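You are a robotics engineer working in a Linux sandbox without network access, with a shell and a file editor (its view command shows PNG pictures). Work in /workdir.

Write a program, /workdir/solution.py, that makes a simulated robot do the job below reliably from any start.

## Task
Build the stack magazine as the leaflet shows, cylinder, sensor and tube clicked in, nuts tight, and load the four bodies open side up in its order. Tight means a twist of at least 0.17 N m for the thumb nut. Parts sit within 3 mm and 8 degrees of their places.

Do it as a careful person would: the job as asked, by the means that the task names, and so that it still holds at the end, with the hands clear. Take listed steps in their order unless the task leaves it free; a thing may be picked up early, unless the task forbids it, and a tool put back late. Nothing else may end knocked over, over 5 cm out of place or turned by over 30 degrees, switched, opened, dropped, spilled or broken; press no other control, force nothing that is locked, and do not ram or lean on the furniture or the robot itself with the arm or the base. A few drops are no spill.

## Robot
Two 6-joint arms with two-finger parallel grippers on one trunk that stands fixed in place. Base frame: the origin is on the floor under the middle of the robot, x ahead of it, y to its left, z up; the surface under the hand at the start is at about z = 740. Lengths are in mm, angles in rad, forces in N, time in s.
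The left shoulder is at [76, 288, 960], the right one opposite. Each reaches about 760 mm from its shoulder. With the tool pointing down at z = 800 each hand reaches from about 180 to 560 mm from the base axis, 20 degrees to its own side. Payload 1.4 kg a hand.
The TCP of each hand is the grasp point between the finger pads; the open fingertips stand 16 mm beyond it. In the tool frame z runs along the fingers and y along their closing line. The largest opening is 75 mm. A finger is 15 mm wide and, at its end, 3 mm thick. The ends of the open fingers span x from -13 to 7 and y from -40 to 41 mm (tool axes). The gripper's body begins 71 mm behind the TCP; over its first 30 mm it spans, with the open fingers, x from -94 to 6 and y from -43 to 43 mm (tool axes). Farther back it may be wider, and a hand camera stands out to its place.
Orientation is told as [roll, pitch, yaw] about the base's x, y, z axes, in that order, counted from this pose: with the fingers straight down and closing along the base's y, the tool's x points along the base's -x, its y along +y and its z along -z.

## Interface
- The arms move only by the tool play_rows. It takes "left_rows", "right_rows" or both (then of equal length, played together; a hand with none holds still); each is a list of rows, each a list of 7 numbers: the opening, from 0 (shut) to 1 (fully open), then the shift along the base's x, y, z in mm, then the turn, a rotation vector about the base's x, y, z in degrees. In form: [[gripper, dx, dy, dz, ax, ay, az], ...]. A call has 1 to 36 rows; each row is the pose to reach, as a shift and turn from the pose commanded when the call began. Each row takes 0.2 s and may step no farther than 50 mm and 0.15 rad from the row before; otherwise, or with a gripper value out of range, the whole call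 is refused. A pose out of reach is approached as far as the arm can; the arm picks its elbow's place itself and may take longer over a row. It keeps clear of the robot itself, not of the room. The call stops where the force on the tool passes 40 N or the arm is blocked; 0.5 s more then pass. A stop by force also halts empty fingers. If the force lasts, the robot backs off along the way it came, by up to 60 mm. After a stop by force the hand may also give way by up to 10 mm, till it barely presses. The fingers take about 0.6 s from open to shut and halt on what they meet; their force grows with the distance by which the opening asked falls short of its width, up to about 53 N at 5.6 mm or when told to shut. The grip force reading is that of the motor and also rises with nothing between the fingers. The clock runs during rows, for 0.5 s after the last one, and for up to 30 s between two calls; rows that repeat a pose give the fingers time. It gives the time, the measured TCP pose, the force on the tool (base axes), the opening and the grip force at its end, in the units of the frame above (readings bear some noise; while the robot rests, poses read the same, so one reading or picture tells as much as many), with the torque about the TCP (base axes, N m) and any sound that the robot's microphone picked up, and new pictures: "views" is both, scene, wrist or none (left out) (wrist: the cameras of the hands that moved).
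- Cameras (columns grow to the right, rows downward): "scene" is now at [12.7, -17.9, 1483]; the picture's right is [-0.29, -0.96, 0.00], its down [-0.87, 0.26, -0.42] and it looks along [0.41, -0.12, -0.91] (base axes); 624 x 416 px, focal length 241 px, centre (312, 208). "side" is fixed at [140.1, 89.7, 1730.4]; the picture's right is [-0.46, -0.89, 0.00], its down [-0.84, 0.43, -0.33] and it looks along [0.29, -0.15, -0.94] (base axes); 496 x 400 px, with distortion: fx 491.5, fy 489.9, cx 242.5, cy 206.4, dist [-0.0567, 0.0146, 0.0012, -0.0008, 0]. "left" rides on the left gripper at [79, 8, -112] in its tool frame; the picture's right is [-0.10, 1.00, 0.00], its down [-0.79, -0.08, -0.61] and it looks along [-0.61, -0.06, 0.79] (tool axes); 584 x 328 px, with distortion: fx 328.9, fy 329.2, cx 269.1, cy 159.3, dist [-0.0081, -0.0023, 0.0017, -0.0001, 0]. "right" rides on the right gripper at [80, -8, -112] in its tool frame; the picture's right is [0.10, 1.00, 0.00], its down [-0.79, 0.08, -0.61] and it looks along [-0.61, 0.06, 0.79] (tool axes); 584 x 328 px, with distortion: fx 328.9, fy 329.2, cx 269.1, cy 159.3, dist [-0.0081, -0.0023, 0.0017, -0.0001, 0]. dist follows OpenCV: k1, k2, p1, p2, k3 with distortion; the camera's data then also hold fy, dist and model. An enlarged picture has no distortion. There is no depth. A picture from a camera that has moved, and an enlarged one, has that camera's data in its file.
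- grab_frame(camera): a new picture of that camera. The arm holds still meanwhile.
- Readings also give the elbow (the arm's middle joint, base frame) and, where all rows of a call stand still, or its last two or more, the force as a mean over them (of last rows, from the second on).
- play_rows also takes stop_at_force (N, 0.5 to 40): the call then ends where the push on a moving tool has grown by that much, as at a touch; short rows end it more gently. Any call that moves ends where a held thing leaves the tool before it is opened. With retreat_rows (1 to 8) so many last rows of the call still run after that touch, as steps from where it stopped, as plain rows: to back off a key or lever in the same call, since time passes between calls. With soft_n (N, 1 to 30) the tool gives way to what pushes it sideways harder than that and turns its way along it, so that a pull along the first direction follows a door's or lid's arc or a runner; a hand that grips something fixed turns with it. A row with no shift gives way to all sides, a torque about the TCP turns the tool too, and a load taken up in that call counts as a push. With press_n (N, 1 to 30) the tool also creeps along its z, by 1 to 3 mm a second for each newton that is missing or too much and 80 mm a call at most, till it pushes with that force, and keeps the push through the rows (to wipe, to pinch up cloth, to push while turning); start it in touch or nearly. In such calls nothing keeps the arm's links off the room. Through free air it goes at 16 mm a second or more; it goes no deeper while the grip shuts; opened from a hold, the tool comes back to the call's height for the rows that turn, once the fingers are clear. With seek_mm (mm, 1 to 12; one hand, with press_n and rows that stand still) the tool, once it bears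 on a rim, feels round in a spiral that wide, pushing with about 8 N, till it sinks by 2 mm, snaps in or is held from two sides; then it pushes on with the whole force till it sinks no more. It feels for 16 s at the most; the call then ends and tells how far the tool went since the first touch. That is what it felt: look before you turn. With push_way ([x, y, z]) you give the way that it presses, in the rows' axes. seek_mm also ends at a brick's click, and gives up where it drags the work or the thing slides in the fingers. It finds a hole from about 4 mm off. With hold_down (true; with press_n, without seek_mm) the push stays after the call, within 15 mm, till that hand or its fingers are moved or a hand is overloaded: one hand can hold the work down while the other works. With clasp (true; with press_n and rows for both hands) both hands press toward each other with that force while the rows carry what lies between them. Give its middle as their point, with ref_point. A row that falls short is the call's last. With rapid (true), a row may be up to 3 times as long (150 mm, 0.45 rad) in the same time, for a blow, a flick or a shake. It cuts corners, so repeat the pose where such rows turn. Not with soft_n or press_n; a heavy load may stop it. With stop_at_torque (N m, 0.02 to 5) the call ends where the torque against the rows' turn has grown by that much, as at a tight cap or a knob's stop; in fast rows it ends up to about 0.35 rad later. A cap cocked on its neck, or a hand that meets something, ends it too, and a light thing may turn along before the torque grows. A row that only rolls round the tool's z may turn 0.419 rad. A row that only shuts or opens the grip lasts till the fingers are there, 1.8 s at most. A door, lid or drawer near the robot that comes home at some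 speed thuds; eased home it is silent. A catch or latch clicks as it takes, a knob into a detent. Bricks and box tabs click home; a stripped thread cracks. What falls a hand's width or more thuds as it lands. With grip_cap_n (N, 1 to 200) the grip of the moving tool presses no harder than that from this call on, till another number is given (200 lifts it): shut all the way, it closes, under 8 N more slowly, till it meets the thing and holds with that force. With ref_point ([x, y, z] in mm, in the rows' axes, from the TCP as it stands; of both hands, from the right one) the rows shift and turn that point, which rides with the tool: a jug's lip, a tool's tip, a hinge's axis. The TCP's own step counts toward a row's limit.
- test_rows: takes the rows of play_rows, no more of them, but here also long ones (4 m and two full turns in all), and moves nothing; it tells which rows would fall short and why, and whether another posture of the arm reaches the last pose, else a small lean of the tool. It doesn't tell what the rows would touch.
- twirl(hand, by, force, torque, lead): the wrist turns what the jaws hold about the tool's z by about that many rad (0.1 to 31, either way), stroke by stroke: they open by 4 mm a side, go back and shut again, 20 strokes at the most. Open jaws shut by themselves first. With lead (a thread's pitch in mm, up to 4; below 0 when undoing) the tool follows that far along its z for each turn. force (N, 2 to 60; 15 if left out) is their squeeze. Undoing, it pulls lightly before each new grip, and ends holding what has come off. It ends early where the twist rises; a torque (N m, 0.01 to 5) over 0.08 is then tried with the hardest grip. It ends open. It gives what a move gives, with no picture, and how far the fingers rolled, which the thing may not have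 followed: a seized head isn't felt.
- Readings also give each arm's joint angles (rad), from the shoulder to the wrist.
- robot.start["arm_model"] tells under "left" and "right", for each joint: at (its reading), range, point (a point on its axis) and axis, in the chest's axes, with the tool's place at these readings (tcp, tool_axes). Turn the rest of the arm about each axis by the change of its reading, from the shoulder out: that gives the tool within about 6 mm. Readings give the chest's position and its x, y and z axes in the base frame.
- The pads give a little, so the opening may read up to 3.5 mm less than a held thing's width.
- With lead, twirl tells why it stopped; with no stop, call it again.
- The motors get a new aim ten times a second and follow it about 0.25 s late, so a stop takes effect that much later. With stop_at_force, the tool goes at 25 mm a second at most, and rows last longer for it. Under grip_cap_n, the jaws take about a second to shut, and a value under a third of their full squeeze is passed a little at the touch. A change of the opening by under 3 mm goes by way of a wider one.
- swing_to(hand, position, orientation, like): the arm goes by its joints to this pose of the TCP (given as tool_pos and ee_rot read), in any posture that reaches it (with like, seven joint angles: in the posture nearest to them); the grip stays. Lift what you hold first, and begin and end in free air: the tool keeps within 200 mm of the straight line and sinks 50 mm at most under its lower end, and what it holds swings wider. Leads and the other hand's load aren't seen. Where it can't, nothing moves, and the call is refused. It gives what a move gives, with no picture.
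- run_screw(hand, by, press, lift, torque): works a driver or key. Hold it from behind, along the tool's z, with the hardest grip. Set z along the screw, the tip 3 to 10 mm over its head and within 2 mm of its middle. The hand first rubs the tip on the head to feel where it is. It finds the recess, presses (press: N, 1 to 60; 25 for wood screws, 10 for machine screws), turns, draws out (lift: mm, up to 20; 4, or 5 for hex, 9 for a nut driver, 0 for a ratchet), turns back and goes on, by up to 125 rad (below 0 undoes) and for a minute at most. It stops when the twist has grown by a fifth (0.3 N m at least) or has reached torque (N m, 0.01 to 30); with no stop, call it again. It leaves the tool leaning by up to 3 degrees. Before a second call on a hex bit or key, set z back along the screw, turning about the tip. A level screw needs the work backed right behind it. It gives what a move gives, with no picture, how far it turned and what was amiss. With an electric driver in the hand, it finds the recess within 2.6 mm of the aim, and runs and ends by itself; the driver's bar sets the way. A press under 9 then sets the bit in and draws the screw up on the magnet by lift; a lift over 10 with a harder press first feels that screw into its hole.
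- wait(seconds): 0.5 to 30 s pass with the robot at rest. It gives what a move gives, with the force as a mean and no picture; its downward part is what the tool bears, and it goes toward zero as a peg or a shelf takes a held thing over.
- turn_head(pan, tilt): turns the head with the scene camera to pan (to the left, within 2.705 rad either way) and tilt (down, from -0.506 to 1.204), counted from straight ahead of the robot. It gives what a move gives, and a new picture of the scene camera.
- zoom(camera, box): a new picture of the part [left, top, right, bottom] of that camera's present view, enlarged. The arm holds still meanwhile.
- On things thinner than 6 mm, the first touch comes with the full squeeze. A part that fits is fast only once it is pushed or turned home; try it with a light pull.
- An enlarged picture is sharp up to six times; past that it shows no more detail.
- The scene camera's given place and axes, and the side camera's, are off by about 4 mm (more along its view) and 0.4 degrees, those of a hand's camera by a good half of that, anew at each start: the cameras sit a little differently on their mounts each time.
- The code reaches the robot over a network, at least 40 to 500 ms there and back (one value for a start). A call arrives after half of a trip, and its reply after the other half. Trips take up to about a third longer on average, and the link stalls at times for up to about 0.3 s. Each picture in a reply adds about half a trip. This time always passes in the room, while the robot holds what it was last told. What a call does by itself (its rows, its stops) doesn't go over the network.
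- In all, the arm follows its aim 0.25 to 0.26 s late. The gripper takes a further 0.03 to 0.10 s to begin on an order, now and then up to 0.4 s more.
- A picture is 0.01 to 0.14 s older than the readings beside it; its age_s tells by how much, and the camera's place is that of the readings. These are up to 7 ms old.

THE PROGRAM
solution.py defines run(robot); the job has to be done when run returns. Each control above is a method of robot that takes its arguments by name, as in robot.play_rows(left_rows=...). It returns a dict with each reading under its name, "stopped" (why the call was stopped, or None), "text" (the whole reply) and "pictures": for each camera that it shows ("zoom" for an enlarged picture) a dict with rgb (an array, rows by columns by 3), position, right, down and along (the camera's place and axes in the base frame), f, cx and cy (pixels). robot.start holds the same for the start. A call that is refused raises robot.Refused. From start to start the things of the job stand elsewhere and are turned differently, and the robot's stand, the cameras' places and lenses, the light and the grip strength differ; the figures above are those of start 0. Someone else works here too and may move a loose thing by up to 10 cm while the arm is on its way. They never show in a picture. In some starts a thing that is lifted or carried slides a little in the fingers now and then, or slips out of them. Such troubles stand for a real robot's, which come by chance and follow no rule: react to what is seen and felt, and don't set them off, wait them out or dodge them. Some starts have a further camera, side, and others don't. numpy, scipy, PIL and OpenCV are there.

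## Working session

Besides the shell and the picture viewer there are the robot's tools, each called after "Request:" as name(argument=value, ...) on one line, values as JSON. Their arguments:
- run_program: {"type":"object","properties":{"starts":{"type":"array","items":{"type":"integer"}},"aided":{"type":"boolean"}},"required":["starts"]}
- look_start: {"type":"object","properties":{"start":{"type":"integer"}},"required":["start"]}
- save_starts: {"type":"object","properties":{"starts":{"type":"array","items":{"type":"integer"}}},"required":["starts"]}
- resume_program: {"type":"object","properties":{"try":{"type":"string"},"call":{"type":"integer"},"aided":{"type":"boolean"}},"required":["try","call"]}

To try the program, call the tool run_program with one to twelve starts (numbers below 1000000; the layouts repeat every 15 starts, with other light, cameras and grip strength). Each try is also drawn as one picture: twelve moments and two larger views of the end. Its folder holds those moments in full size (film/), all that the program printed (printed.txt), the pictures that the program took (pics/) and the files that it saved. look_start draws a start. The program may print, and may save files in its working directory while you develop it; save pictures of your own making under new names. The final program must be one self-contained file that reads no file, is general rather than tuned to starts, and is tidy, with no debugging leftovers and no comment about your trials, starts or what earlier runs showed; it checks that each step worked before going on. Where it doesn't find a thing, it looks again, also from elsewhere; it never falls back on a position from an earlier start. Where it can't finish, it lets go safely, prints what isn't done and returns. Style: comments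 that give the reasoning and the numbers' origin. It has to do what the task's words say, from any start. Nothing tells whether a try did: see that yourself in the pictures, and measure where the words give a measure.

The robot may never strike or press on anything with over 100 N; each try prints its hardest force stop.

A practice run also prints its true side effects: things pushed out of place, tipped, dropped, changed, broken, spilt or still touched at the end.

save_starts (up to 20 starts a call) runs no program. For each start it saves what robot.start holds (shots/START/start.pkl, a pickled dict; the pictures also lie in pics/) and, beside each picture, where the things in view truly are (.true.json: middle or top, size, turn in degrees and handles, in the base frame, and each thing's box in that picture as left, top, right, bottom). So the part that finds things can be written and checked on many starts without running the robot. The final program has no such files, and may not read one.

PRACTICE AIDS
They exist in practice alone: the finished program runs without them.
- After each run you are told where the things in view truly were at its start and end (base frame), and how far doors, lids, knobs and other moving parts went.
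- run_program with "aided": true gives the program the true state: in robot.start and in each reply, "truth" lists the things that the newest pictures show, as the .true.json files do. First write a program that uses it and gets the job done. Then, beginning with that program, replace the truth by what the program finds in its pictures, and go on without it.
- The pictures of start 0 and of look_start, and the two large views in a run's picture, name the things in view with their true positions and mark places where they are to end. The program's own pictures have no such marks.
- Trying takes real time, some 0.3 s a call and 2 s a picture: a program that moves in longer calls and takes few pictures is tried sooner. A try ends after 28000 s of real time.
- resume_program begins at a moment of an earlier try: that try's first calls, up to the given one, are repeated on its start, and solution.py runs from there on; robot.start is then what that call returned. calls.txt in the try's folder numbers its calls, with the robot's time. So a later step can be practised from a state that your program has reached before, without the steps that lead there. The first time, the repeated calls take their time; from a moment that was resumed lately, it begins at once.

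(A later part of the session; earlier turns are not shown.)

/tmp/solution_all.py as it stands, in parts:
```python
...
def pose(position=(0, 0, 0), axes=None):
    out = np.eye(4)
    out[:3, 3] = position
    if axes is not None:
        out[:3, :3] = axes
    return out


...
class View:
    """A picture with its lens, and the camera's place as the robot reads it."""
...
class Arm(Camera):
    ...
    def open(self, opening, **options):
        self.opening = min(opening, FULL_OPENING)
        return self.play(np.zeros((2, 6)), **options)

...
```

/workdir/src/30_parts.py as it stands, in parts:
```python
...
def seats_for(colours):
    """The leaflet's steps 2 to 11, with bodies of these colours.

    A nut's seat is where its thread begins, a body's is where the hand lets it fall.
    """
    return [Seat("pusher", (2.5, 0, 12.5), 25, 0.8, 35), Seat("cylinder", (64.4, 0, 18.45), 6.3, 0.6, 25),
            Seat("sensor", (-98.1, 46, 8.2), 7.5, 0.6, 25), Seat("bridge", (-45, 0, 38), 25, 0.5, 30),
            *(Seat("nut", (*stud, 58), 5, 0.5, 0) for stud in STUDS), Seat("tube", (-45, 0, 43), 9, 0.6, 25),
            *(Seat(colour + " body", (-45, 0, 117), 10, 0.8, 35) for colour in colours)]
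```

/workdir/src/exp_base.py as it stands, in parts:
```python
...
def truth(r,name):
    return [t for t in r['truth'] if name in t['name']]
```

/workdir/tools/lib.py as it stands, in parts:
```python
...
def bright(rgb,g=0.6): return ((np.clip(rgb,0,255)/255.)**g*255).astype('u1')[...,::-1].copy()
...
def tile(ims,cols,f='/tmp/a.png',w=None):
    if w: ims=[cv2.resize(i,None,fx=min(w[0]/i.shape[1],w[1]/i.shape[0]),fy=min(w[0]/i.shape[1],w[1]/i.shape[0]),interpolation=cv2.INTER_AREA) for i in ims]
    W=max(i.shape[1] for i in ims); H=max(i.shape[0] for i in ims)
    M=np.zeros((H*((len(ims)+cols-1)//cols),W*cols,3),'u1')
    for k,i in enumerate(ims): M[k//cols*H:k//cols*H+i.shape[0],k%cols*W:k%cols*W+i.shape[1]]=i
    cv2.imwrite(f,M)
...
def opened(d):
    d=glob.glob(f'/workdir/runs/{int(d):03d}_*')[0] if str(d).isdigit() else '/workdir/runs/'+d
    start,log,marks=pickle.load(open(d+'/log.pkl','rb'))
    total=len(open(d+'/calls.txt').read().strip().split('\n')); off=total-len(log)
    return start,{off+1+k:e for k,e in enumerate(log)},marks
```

View /tmp/a.png

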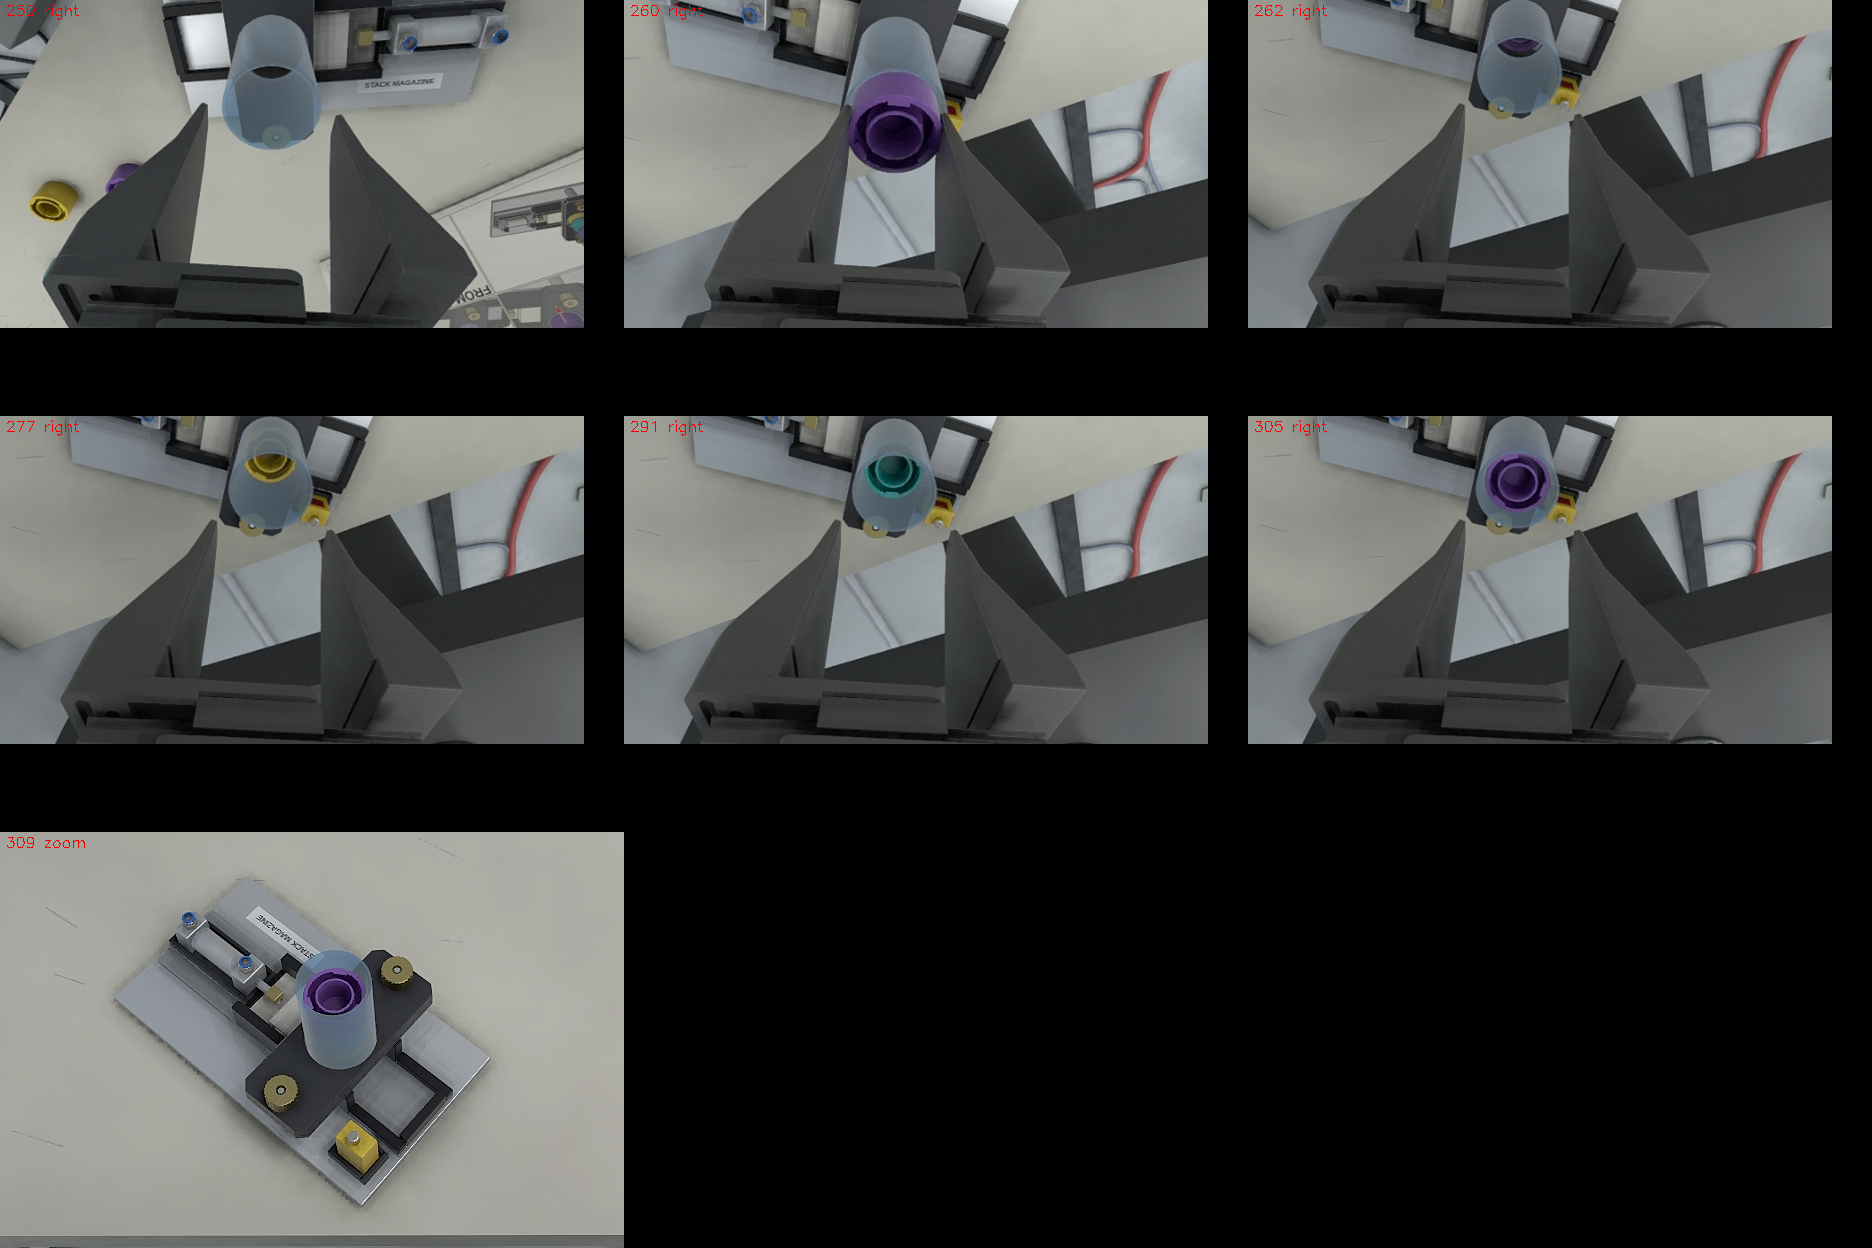

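```bash
cd /workdir; export OMP_NUM_THREADS=1
sed -i 's/Seat("tube", (-45, 0, 43), 9, 0.6, 25)/Seat("tube", (-45, 0, 42.3), 9.6, 0.6, 25)/; s/(-45, 0, 117), 10/(-45, 0, 116.3), 10/' src/30_parts.py
cat dev/e5.py; cat > tools/sv.py <<'E'
exec(open('/workdir/tools/lib.py').read())
def old_mosaic(d):
    start,log,marks=opened(d); whole=[r for n,k,r in log.values() if n=='turn_head'][-1]
    pic=dict(whole['pictures']['scene']); H,W=pic['rgb'].shape[:2]; big=np.zeros((4*H,4*W,3),'u1'); boxes=[]; truth={}
    for n,k,r in log.values():
        if n=='zoom':
            b=np.array(k['box']); boxes.append(b); big[int(4*b[1]):int(4*b[3]),int(4*b[0]):int(4*b[2])]=r['pictures']['zoom']['rgb']
        for t in r.get('truth') or []: truth[t['name'],tuple(t['centre'])]=t
    lo=np.min(boxes,0)[:2]; hi=np.max(boxes,0)[2:]
    pic.update(rgb=big[int(4*lo[1]):int(4*hi[1]),int(4*lo[0]):int(4*hi[0])],f=4*pic['f'],cx=4*(pic['cx']-lo[0]),cy=4*(pic['cy']-lo[1]))
    return View(pic),list(truth.values())
E
cat > /tmp/v.py <<'E'
exec(open('/workdir/tools/sv.py').read())
ims=[]
for s in (15,18,19,21):
    v,t=old_mosaic(f'015_start{s}'); ims.append(bright(v.rgb,0.8)); print(v.size,v.f,v.pose[:3,3],[ (x['centre'],x['yaw']) for x in t if 'leaf' in x['name']])
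tile(ims,2,w=(940,420))
E
python3 /tmp/v.py
```

```text
def main(robot):
    cell=Cell(robot)
    for arm in cell.arms: arm.follow(arm.sweep(arm.tool,pose((230,310*np.sign(SHOULDERS[arm.name][1]),980),DOWN)))
    robot.turn_head(pan=0.0,tilt=0.9)
    for j in range(2):
        for i in range(3):
            robot.zoom(camera='scene',box=[78+156*i,104+104*j,78+156*(i+1),104+104*(j+1)])
    for arm in cell.arms: arm.frame()
[1872  832] [1170.8 1170.8] [  30.2   -0.  1498.9] []
[1872  832] [1185.2 1185.2] [  30.3   -0.1 1499. ] []
[1872  832] [1037.2 1037.2] [  30.1   -0.  1498.9] []
[1872  832] [1059.2 1059.2] [  30.2   -0.  1499. ] []
```

View /tmp/a.png

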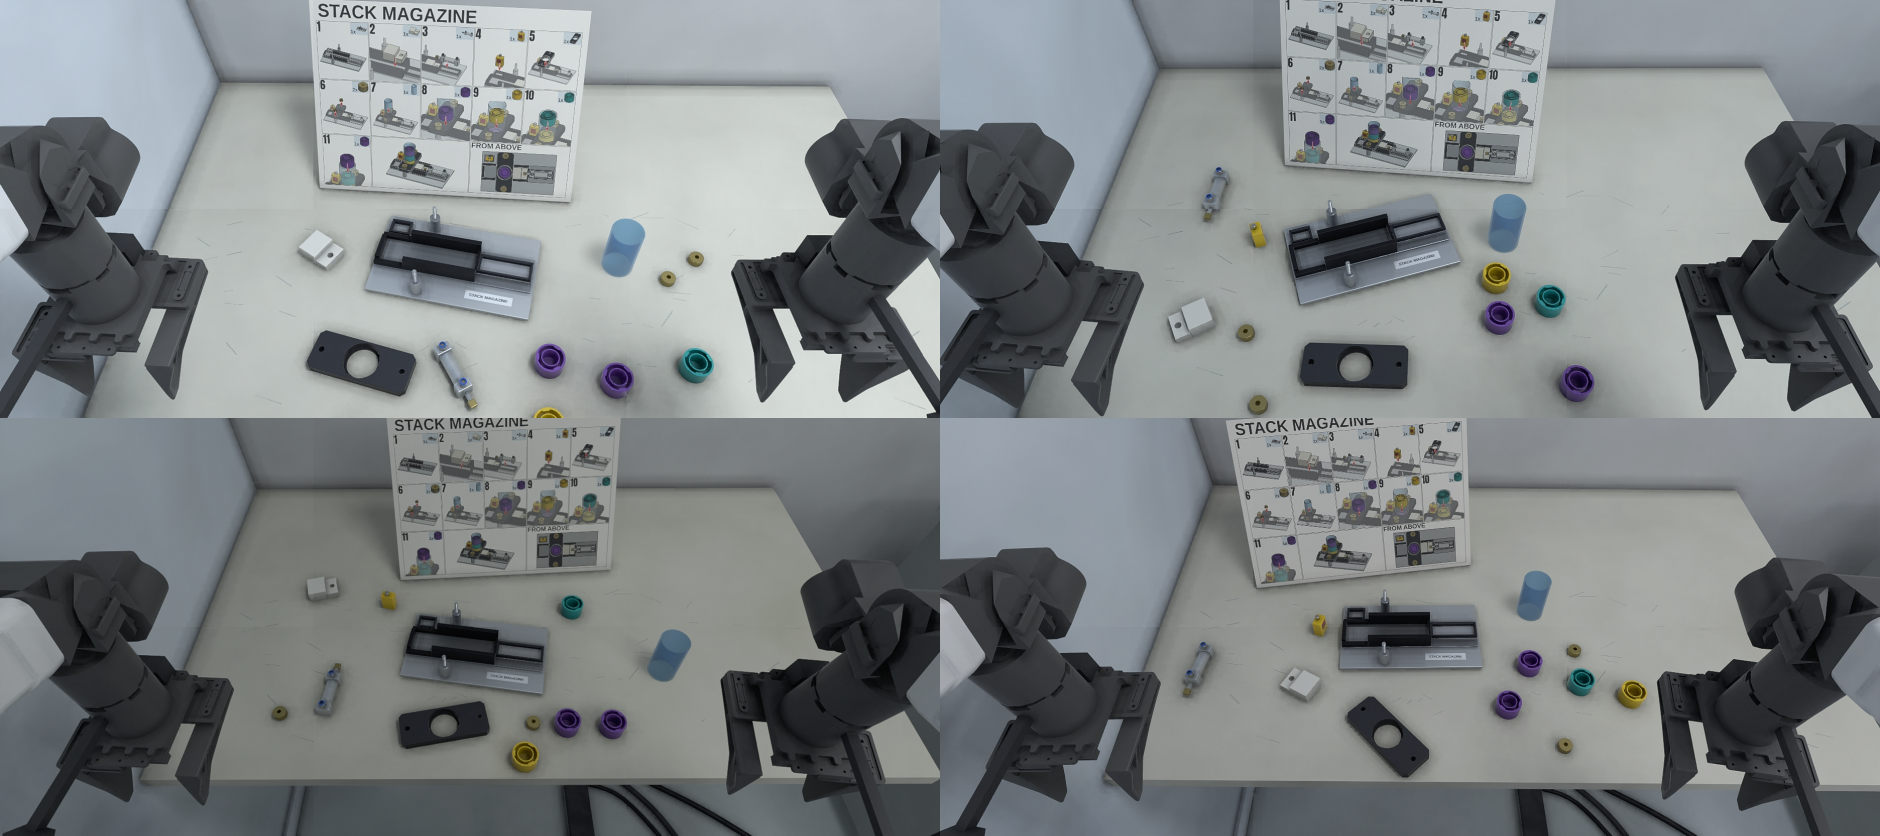

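```bash
cd /workdir; wc -l src/*.py dev/*.py tools/*
```

```text
# NOTES (persistent)
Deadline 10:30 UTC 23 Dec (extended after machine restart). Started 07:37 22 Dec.
tools/simplan.py out.png starts... = offline planner check (tools/front.json = table edges). Table front: take FIRST edge going from table toward robot (stand edge is stronger).
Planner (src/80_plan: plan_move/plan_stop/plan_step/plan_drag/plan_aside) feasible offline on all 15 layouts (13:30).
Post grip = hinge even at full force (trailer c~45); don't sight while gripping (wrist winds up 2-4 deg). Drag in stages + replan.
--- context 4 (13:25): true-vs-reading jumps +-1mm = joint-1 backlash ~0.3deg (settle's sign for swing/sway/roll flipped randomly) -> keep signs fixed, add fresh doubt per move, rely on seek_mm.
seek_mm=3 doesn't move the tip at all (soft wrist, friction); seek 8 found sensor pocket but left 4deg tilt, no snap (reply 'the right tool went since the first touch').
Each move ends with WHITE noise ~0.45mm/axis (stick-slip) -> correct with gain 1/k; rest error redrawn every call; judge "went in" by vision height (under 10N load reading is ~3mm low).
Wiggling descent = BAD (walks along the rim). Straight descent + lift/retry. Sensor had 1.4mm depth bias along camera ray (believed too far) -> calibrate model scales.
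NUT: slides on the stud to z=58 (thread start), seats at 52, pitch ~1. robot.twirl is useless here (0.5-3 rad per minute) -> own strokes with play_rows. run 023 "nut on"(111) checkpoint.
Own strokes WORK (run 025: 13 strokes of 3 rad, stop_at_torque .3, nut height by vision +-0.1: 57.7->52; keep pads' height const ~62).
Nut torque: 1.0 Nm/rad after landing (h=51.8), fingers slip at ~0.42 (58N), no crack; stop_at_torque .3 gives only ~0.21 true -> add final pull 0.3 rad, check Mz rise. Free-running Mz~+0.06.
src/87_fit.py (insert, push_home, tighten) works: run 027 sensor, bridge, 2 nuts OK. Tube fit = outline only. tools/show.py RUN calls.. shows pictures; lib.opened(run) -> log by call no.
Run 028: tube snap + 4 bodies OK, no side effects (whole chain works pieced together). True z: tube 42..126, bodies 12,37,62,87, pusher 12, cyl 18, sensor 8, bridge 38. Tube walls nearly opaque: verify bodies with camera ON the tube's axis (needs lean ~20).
   113 src/10_geometry.py
   163 src/20_shapes.py
   166 src/30_parts.py
   213 src/40_vision.py
    90 src/50_arm.py
   121 src/60_world.py
   274 src/70_robot.py
    31 src/75_cell.py
   237 src/80_plan.py
   114 src/85_hands.py
   133 src/87_fit.py
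    39 src/exp_base.py
    19 dev/common.py
    32 dev/e1.py
    27 dev/e2.py
    55 dev/e3.py
    27 dev/e4.py
     8 dev/e5.py
    10 dev/e6.py
    41 dev/ins.py
    68 dev/shim.py
     1 dev/state.py
     3 tools/build.sh
     0 tools/front.json
    23 tools/lay.py
    36 tools/lib.py
    13 tools/mont.py
   126 tools/params.py
     6 tools/resume.py
    11 tools/show.py
    59 tools/simplan.py
    11 tools/sv.py
  2270 total
```

```bash
cd /workdir; cat src/00*.py 2>/dev/null; cat src/10_geometry.py src/20_shapes.py src/30_parts.py
```

```text
import functools
import itertools

import cv2
import numpy as np
from scipy import ndimage
from scipy.spatial.transform import Rotation

# ---------------------------------------------------------------------------
# Geometry. Lengths are in mm, angles in rad; a pose is a 4 x 4 matrix.
# ---------------------------------------------------------------------------

DEG = np.pi / 180
EX, EY, EZ = np.eye(3)
DOWN = np.diag([-1.0, 1.0, -1.0])  # the tool's axes at roll = pitch = yaw = 0


def unit(v):
    return v / np.maximum(np.linalg.norm(v, axis=-1, keepdims=True), 1e-9)


def norm(v):
    return float(np.linalg.norm(v))


def wrap(angle, period=2 * np.pi):
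    return (angle + period / 2) % period - period / 2


def rot(vector):
    return cv2.Rodrigues(np.array(vector, float))[0]


def rotvec(matrix):
    return Rotation.from_matrix(matrix[:3, :3]).as_rotvec()


def pose(position=(0, 0, 0), axes=None):
    out = np.eye(4)
    out[:3, 3] = position
    if axes is not None:
        out[:3, :3] = axes
    return out


def flat_pose(x, y, z, yaw):
    c, s = np.cos(yaw), np.sin(yaw)
    return np.array([[c, -s, 0, x], [s, c, 0, y], [0, 0, 1, z], [0, 0, 0, 1.0]])


def inv(p):
    return pose(-p[:3, :3].T @ p[:3, 3], p[:3, :3].T)


def apply(p, points):
    """The points as one pose, or each of many poses, places them."""
    p = np.asarray(p)
    shift = p[:3, 3] if p.ndim == 2 else p[..., None, :3, 3]
    return np.asarray(points, float) @ np.swapaxes(p[..., :3, :3], -1, -2) + shift


def shifted(p, shift):
    return pose(p[:3, 3] + shift, p[:3, :3])


def yaw_of(p):
    return float(np.arctan2(p[1, 0] - p[0, 1], p[0, 0] + p[1, 1]))


def tilt_of(p):
    return float(np.arccos(np.clip(p[2, 2], -1, 1)))


def step_pose(step):
    """The pose of a small step: a shift and a rotation vector."""
    return pose(step[:3], rot(step[3:]))


def pose_step(p):
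    return np.r_[p[:3, 3], rotvec(p)]


def skew(v):
    return np.array([[0, -v[2], v[1]], [v[2], 0, -v[0]], [-v[1], v[0], 0.0]])


def adjoint(p):
    """Turns a small step in the frame p into the same step in p's parent frame."""
    out = np.zeros((6, 6))
    out[:3, :3] = out[3:, 3:] = p[:3, :3]
    out[:3, 3:] = skew(p[:3, 3]) @ p[:3, :3]
    return out


def between(a, b, share):
    turn = rot(share * rotvec(b[:3, :3] @ a[:3, :3].T))
    return pose(a[:3, 3] + share * (b[:3, 3] - a[:3, 3]), turn @ a[:3, :3])


def outline_of(points):
    """The convex outline of points, seen from above."""
    return cv2.convexHull(np.float32(points[:, :2]))[:, 0]


def beside(outline, points):
    """How far the nearest of the points lies outside a convex outline; below zero it is inside."""
    outward = unit(np.roll(outline, -1, 0) - outline)[:, ::-1] * [1, -1]
    return (points[:, :2] @ outward.T - (outward * outline).sum(1)).max(1).min()


def spread(shift, turn):
    """The covariance of a small step with these deviations along and about its axes."""
    return np.diag(np.r_[np.ones(3) * shift, np.ones(3) * turn] ** 2)


# ---------------------------------------------------------------------------
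# Shapes: convex solids with bores, their edges, and what a ray meets.
# ---------------------------------------------------------------------------

# Each material's colour as a share of the table's brightness, read off pictures. Bare metal
# mirrors its surroundings, so its edges are sought with either sign of contrast.
COLOURS = {
    "table": (1.0, 1.0, 1.0), "metal": (0.85, 0.92, 1.05), "black": (0.15, 0.15, 0.18),
    "finger": (0.27, 0.27, 0.27), "white": (1.0, 1.0, 1.1), "label": (1.2, 1.2, 1.25),
    "yellow": (1.05, 0.85, 0.15), "brass": (0.8, 0.68, 0.35), "blue": (0.1, 0.35, 0.9),
    "red": (0.6, 0.12, 0.12), "hole": (0.3, 0.3, 0.3),
    "purple": (0.4, 0.18, 0.6), "teal": (0.1, 0.5, 0.5),
}
MATERIALS = list(COLOURS)
PALETTE = np.array(list(COLOURS.values()))
TABLE, METAL, BLACK, FINGER = range(4)


class Solid:
    """The space inside some planes and, if a radius is given, inside a round wall."""

    def __init__(self, normals, offsets, material, corners, centre=None, axis=None, radius=None):
        self.normals, self.offsets = np.array(normals, float), np.array(offsets, float)
        self.material, self.corners = MATERIALS.index(material), corners
        self.centre, self.axis, self.radius = centre, axis, radius
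        self.bores = []

    def span(self, eye, rays):
        """Where rays enter and leave the solid, and the surface normals there."""
        slope = rays @ self.normals.T
        slope[np.abs(slope) < 1e-9] = 1e-9
        t = (self.offsets - self.normals @ eye) / slope
        enter, leave = np.where(slope < 0, t, -1e9), np.where(slope > 0, t, 1e9)
        n_in, n_out = self.normals[enter.argmax(1)], self.normals[leave.argmin(1)]
        enter, leave = enter.max(1), leave.min(1)
        if self.radius:
            o = eye - self.centre
            o = o - self.axis * (o @ self.axis)
            d = rays - np.outer(rays @ self.axis, self.axis)
            a, b = (d * d).sum(1) + 1e-12, d @ o
            square = b * b - a * (o @ o - self.radius ** 2)
            root = np.sqrt(np.maximum(square, 0))
            t0, t1 = (-b - root) / a, np.where(square > 0, (-b + root) / a, -1e9)
            n_in = np.where((t0 > enter)[:, None], (o + d * t0[:, None]) / self.radius, n_in)
            n_out = np.where((t1 < leave)[:, None], (o + d * t1[:, None]) / self.radius, n_out)
            enter, leave = np.maximum(enter, t0), np.minimum(leave, t1)
        return enter, leave, n_in, n_out

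    def hit(self, eye, rays):
        enter, leave, normal, _ = self.span(eye, rays)
        material = np.full(len(rays), self.material)
        for bore in self.bores:
            b0, b1, _, wall = bore.span(eye, rays)
            inside = (b0 <= enter + 1e-6) & (enter < b1)
            enter = np.where(inside, b1, enter)
            normal = np.where(inside[:, None], -wall, normal)
            material[inside] = bore.material
        return np.where((enter < leave) & (enter > 0), enter, np.inf), normal, material


def spokes(axis, count):
    """Unit vectors, evenly spread round one of the three axes."""
    angle = np.arange(count)[:, None] * 2 * np.pi / count
    first = np.roll(axis, 1)
    return np.cos(angle) * first + np.sin(angle) * np.cross(axis, first)


def round_solid(start, axis, length, radius, material):
    start = np.array(start, float)
    rim = start + radius * spokes(axis, 16)
    return Solid([-axis, axis], [-axis @ start, axis @ start + length], material,
                 np.r_[rim, rim + length * axis], start, axis, radius)


class Shape:
    """A rigid thing: solids that hide what lies behind them, and the edges that they show."""

    def __init__(self, spacing, clear=False):
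        self.spacing = spacing  # mm between two probes along an edge
        self.clear = clear  # it hides nothing, and only its outline shows well
        self.solids, self.barrels = [], []
        self.points, self.tangents = np.zeros((0, 3)), np.zeros((0, 3))

    def corners(self):
        return np.concatenate([solid.corners for solid in self.solids])

    def count(self, length):
        return max(1, int(round(length / self.spacing)))

    def line(self, a, b):
        a, b = np.array(a, float), np.array(b, float)
        n = self.count(norm(b - a))
        self.points = np.r_[self.points, a + np.outer((np.arange(n) + 0.5) / n, b - a)]
        self.tangents = np.r_[self.tangents, np.tile(unit(b - a), (n, 1))]

    def circle(self, centre, axis, radius):
        out = spokes(axis, max(12, self.count(2 * np.pi * radius)))
        self.points = np.r_[self.points, centre + radius * out]
        self.tangents = np.r_[self.tangents, np.cross(axis, out)]

    def loft(self, lower, upper, material):
        """The convex solid between two outlines with matching corners."""
        middle = (lower.mean(0) + upper.mean(0)) / 2
        faces = [lower[:3], upper[:3], *zip(lower, upper, np.roll(lower, -1, 0))]
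        normals = [unit(np.cross(b - a, c - a)) for a, b, c in faces]
        normals = [n * np.sign(n @ (face[0] - middle)) for n, face in zip(normals, faces)]
        offsets = [n @ face[0] for n, face in zip(normals, faces)]
        self.solids.append(Solid(normals, offsets, material, np.r_[lower, upper]))
        for k in range(len(lower)):
            self.line(lower[k - 1], lower[k])
            self.line(upper[k - 1], upper[k])
            self.line(lower[k], upper[k])

    def prism(self, outline, low, high, material, axis=2):
        """A convex outline, in the two other axes, drawn out along one axis."""
        outline = np.array(outline, float)
        self.loft(np.insert(outline, axis, low, 1), np.insert(outline, axis, high, 1), material)

    def box(self, x, y, z, material):
        self.prism([(x[0], y[0]), (x[1], y[0]), (x[1], y[1]), (x[0], y[1])], *z, material)

    def rod(self, start, length, radius, material, axis=EZ):
        solid = round_solid(start, axis, length, radius, material)
        self.solids.append(solid)
        self.barrels.append((solid.centre, axis, length, radius, self.count(length)))
        self.circle(solid.centre, axis, radius)
        self.circle(solid.centre + length * axis, axis, radius)

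    def bore(self, start, length, radius, material):
        """An upright hole in the solid that was added last."""
        hole = round_solid(np.subtract(start, 0.01 * EZ), EZ, length + 0.02, radius, material)
        self.solids[-1].bores.append(hole)
        self.circle(np.array(start, float), EZ, radius)
        self.circle(start + length * EZ, EZ, radius)

    def edges(self, eye):
        """Points and tangents of all edges, with the outlines of round walls as seen from eye."""
        points, tangents = [self.points], [self.tangents]
        for start, axis, length, radius, n in self.barrels:
            out = eye - start - axis * ((eye - start) @ axis)
            cos = min(radius / max(norm(out), 1e-6), 1.0)
            for side in (-1, 1):
                rim = unit(out) * cos + side * np.sqrt(1 - cos ** 2) * np.cross(axis, unit(out))
                points.append(start + radius * rim + np.outer((np.arange(n) + 0.5) / n, length * axis))
                tangents.append(np.tile(axis, (n, 1)))
        return np.concatenate(points), np.concatenate(tangents)


def cast(items, rays):
    """What rays from the camera meet first; items are (shape, pose in the camera's frame)."""
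    depth, normal = np.full(len(rays), np.inf), np.zeros((len(rays), 3))
    material = np.full(len(rays), TABLE)
    for shape, place in items:
        eye, local = inv(place)[:3, 3], rays @ place[:3, :3]
        for solid in () if shape.clear else shape.solids:
            t, n, m = solid.hit(eye, local)
            nearer = t < depth
            depth[nearer], material[nearer] = t[nearer], m[nearer]
            normal[nearer] = n[nearer] @ place[:3, :3].T
    return depth, normal, material


# ---------------------------------------------------------------------------
# The parts, measured by fitting these shapes to close pictures from many sides. Each has its
# origin under its middle. Rounded edges make boxes look 0.3 to 0.4 mm smaller all round.
# ---------------------------------------------------------------------------

STUDS = ((-45.0, 58.0), (-45.0, -58.0))
STUD_TOP = 63.0


def add_pocket(shape, x, y, floor, top):
    """Four 4 mm walls with a lead-in chamfer round the given inner span."""
    for axis, span, ends in ((0, x, y), (1, (y[0] - 4, y[1] + 4), x)):
        for end, way in zip(ends, (-1, 1)):
            shape.prism([(end, floor), (end + 4 * way, floor), (end + 4 * way, top),
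                         (end + 1.2 * way, top), (end, top - 1.75)], *span, "black", axis)


def base_shape():
    """+x points to the cylinder's end, +y to the sensor's side."""
    s = Shape(3.0)
    s.box((-121.4, 121.4), (-69.3, 69.3), (1.0, 8.2), "metal")
    s.box((-120, 117.3), (-29, 29), (8.2, 12.7), "metal")
    for way in (-1, 1):
        y = sorted((21.3 * way, 28.7 * way))
        s.box((-73.7, 35.0), y, (12.7, 37.4), "black")
        s.box((-119.85, -73.7), y, (12.7, 19.35), "black")
    for x, y in STUDS:
        s.rod((x, y, 8.2), 29.6, 7.9, "metal")
        s.rod((x, y, 37.8), 24.2, 2.97, "metal")
    s.box((-120, -113.3), (-20.7, 20.7), (12.7, 23.6), "black")
    s.box((31.6, 35.2), (-21.3, 21.3), (12.7, 23.6), "black")
    s.box((36, 116.7), (-15.45, 15.45), (12.7, 18.45), "metal")
    add_pocket(s, (39.5, 112.3), (-11.4, 11.4), 18.45, 24.75)
    add_pocket(s, (-110.6, -85.6), (37.5, 54.45), 8.2, 15.65)
    s.box((25, 95.1), (-55.1, -41), (8.2, 8.25), "label")
    return s


def pusher_shape():
    s = Shape(1.5)
    s.box((-26.7, 5.9), (-19.75, 19.75), (0.3, 21.6), "white")
    s.box((5.9, 26.8), (-19.8, 19.8), (0.3, 12.8), "white")
    s.bore((18, 0, 4), 8.8, 4.72, "hole")
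    return s


def cylinder_shape():
    """The rod points along -x; the pin under its brass end enters the pusher's hole."""
    s = Shape(1.5)
    for x in ((-24.1, -10.7), (33.7, 47.1)):
        s.box(x, (-10.75, 10.75), (0.4, 21.5), "metal")
    for x in (-17.5, 40.5):
        s.rod((x, 0, 21.5), 8.9, 4.5, "metal")
        s.rod((x, 0, 30.4), 1.4, 4.55, "blue")
        s.bore((x, 0, 30.4), 1.4, 3.35, "hole")
    s.rod((-10.7, 0, 11), 44.4, 9.0, "metal", EX)
    s.rod((-37.7, 0, 11), 13.6, 3.0, "metal", EX)
    s.box((-47.3, -37.7), (-4.7, 4.7), (8.4, 14.8), "brass")
    s.rod((-42.5, 0, 2.2), 6.2, 3.35, "metal")
    return s


def sensor_shape():
    """The red window is on the -y face."""
    s = Shape(1.2)
    s.box((-11.7, 11.7), (-7.7, 7.7), (0.4, 33.6), "yellow")
    s.rod((0, 0, 33.6), 8.0, 3.8, "metal")
    s.box((-6.9, 6.9), (-8.3, -7.7), (16, 30), "red")
    return s


def bridge_shape():
    s = Shape(2.5)
    x, y, cut = 27.85, 69.9, 6.4
    s.prism([(x, y - cut), (x - cut, y), (cut - x, y), (-x, y - cut),
             (-x, cut - y), (cut - x, -y), (x - cut, -y), (x, cut - y)], 0.2, 13.9, "black")
    s.bore((0, 0, 5), 8.9, 24.5, "black")
    s.bore((0, 0, 0.2), 4.9, 21.4, "black")
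    for way in (-1, 1):
        s.bore((0, 58 * way, 0.2), 13.7, 3.6, "black")
    return s


def nut_shape():
    s = Shape(1.0)
    s.rod((0, 0, 0.2), 11.7, 10.85, "brass")
    s.bore((0, 0, 0.2), 11.7, 3.35, "hole")
    return s


def tube_shape():
    s = Shape(2.0, clear=True)
    s.rod((0, 0, 0), 84, 24, "blue")
    s.bore((0, 0, 0), 84, 21.8, "blue")
    return s


def body_shape(colour):
    s = Shape(1.5)
    s.rod((0, 0, 0.2), 24.7, 20, colour)
    s.bore((0, 0, 4), 20.9, 17.3, "hole")
    s.rod((0, 0, 4), 20.7, 12.4, colour)
    s.bore((0, 0, 4), 20.7, 10.85, "hole")
    return s


class Kind:
    """A kind of part: its shape, how many turns about its upright leave it the same, and its holds.

    A hold is the point to put the pads on, the line along which they close, the width there and
    a cost. Holds that cost 1 or more serve only to move the part about on the table.
    """

    def __init__(self, shape, symmetry, *holds):
        self.shape, self.holds = shape, holds
        self.spins = np.array([flat_pose(0, 0, 0, 2 * np.pi * k / symmetry) for k in range(symmetry)])
        self.height = shape.corners[:, 2].max()
        self.radius = np.linalg.norm(shape.corners[:, :2], axis=1).max()


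ROUND = 18  # round parts are planned for in steps of 20 degrees
BODY_COLOURS = ("purple", "yellow", "teal")
KINDS = {
    # The posts under the studs are the base's only handles that a hand can lean away from.
    "base": Kind(base_shape(), 1, *(((*stud, 24), axis, 16, 0) for stud in STUDS for axis in spokes(EZ, 24)[:12])),
    # In the channel there is room for the fingers only on the pusher's high block.
    "pusher": Kind(pusher_shape(), 1, ((-10.4, 0, 20.5), EX, 33, 0), ((0, 0, 8), EX, 54, 1.2),
                   ((-5, 0, 9), EY, 40, 1)),
    "cylinder": Kind(cylinder_shape(), 1, ((40.4, 0, 14.5), EY, 22, 0), ((-17.4, 0, 14.5), EY, 22, 0.3),
                     ((11.5, 0, 9), EY, 18, 1), ((-17.5, 0, 28), EX, 9, 4), ((40.5, 0, 28), EX, 9, 4)),
    "sensor": Kind(sensor_shape(), 1, ((0, 0, 21), EX, 24, 0), ((0, 0, 21), EY, 16, 0.2)),
    "bridge": Kind(bridge_shape(), 2, ((0, 0, 8), EX, 56, 0)),
    "nut": Kind(nut_shape(), ROUND, ((0, 0, 8), EY, 22, 0)),
    "tube": Kind(tube_shape(), ROUND, ((0, 0, 40), EY, 48, 0)),
    # The fingers don't fit into the tube, so they leave a body's lower half free.
    **{colour + " body": Kind(body_shape(colour), ROUND, ((0, 0, 20), EY, 40, 0), ((0, 0, 10), EY, 40, 1))
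       for colour in BODY_COLOURS},
}


class Seat:
    """Where a part belongs in the base's frame.

    It meets its guides depth mm higher up, and goes in if it lies within play mm there. The hand
    may lean by so many degrees while it brings it.
    """

    def __init__(self, name, position, depth, play, lean):
        self.name, self.pose, self.depth, self.play, self.lean = name, pose(position), depth, play, lean * DEG
        self.holds = [hold for hold in KINDS[name].holds if hold[3] < 1]
        self.clicks = name in ("cylinder", "sensor", "tube")
        self.part = None  # the thing that has been brought here
        self.done = False


def seats_for(colours):
    """The leaflet's steps 2 to 11, with bodies of these colours.

    A nut's seat is where its thread begins, a body's is where the hand lets it fall.
    """
    return [Seat("pusher", (2.5, 0, 12.5), 25, 0.8, 35), Seat("cylinder", (64.4, 0, 18.45), 6.3, 0.6, 25),
            Seat("sensor", (-98.1, 46, 8.2), 7.5, 0.6, 25), Seat("bridge", (-45, 0, 38), 25, 0.5, 30),
            *(Seat("nut", (*stud, 58), 5, 0.5, 0) for stud in STUDS), Seat("tube", (-45, 0, 42.3), 9.6, 0.6, 25),
            *(Seat(colour + " body", (-45, 0, 116.3), 10, 0.8, 35) for colour in colours)]
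```

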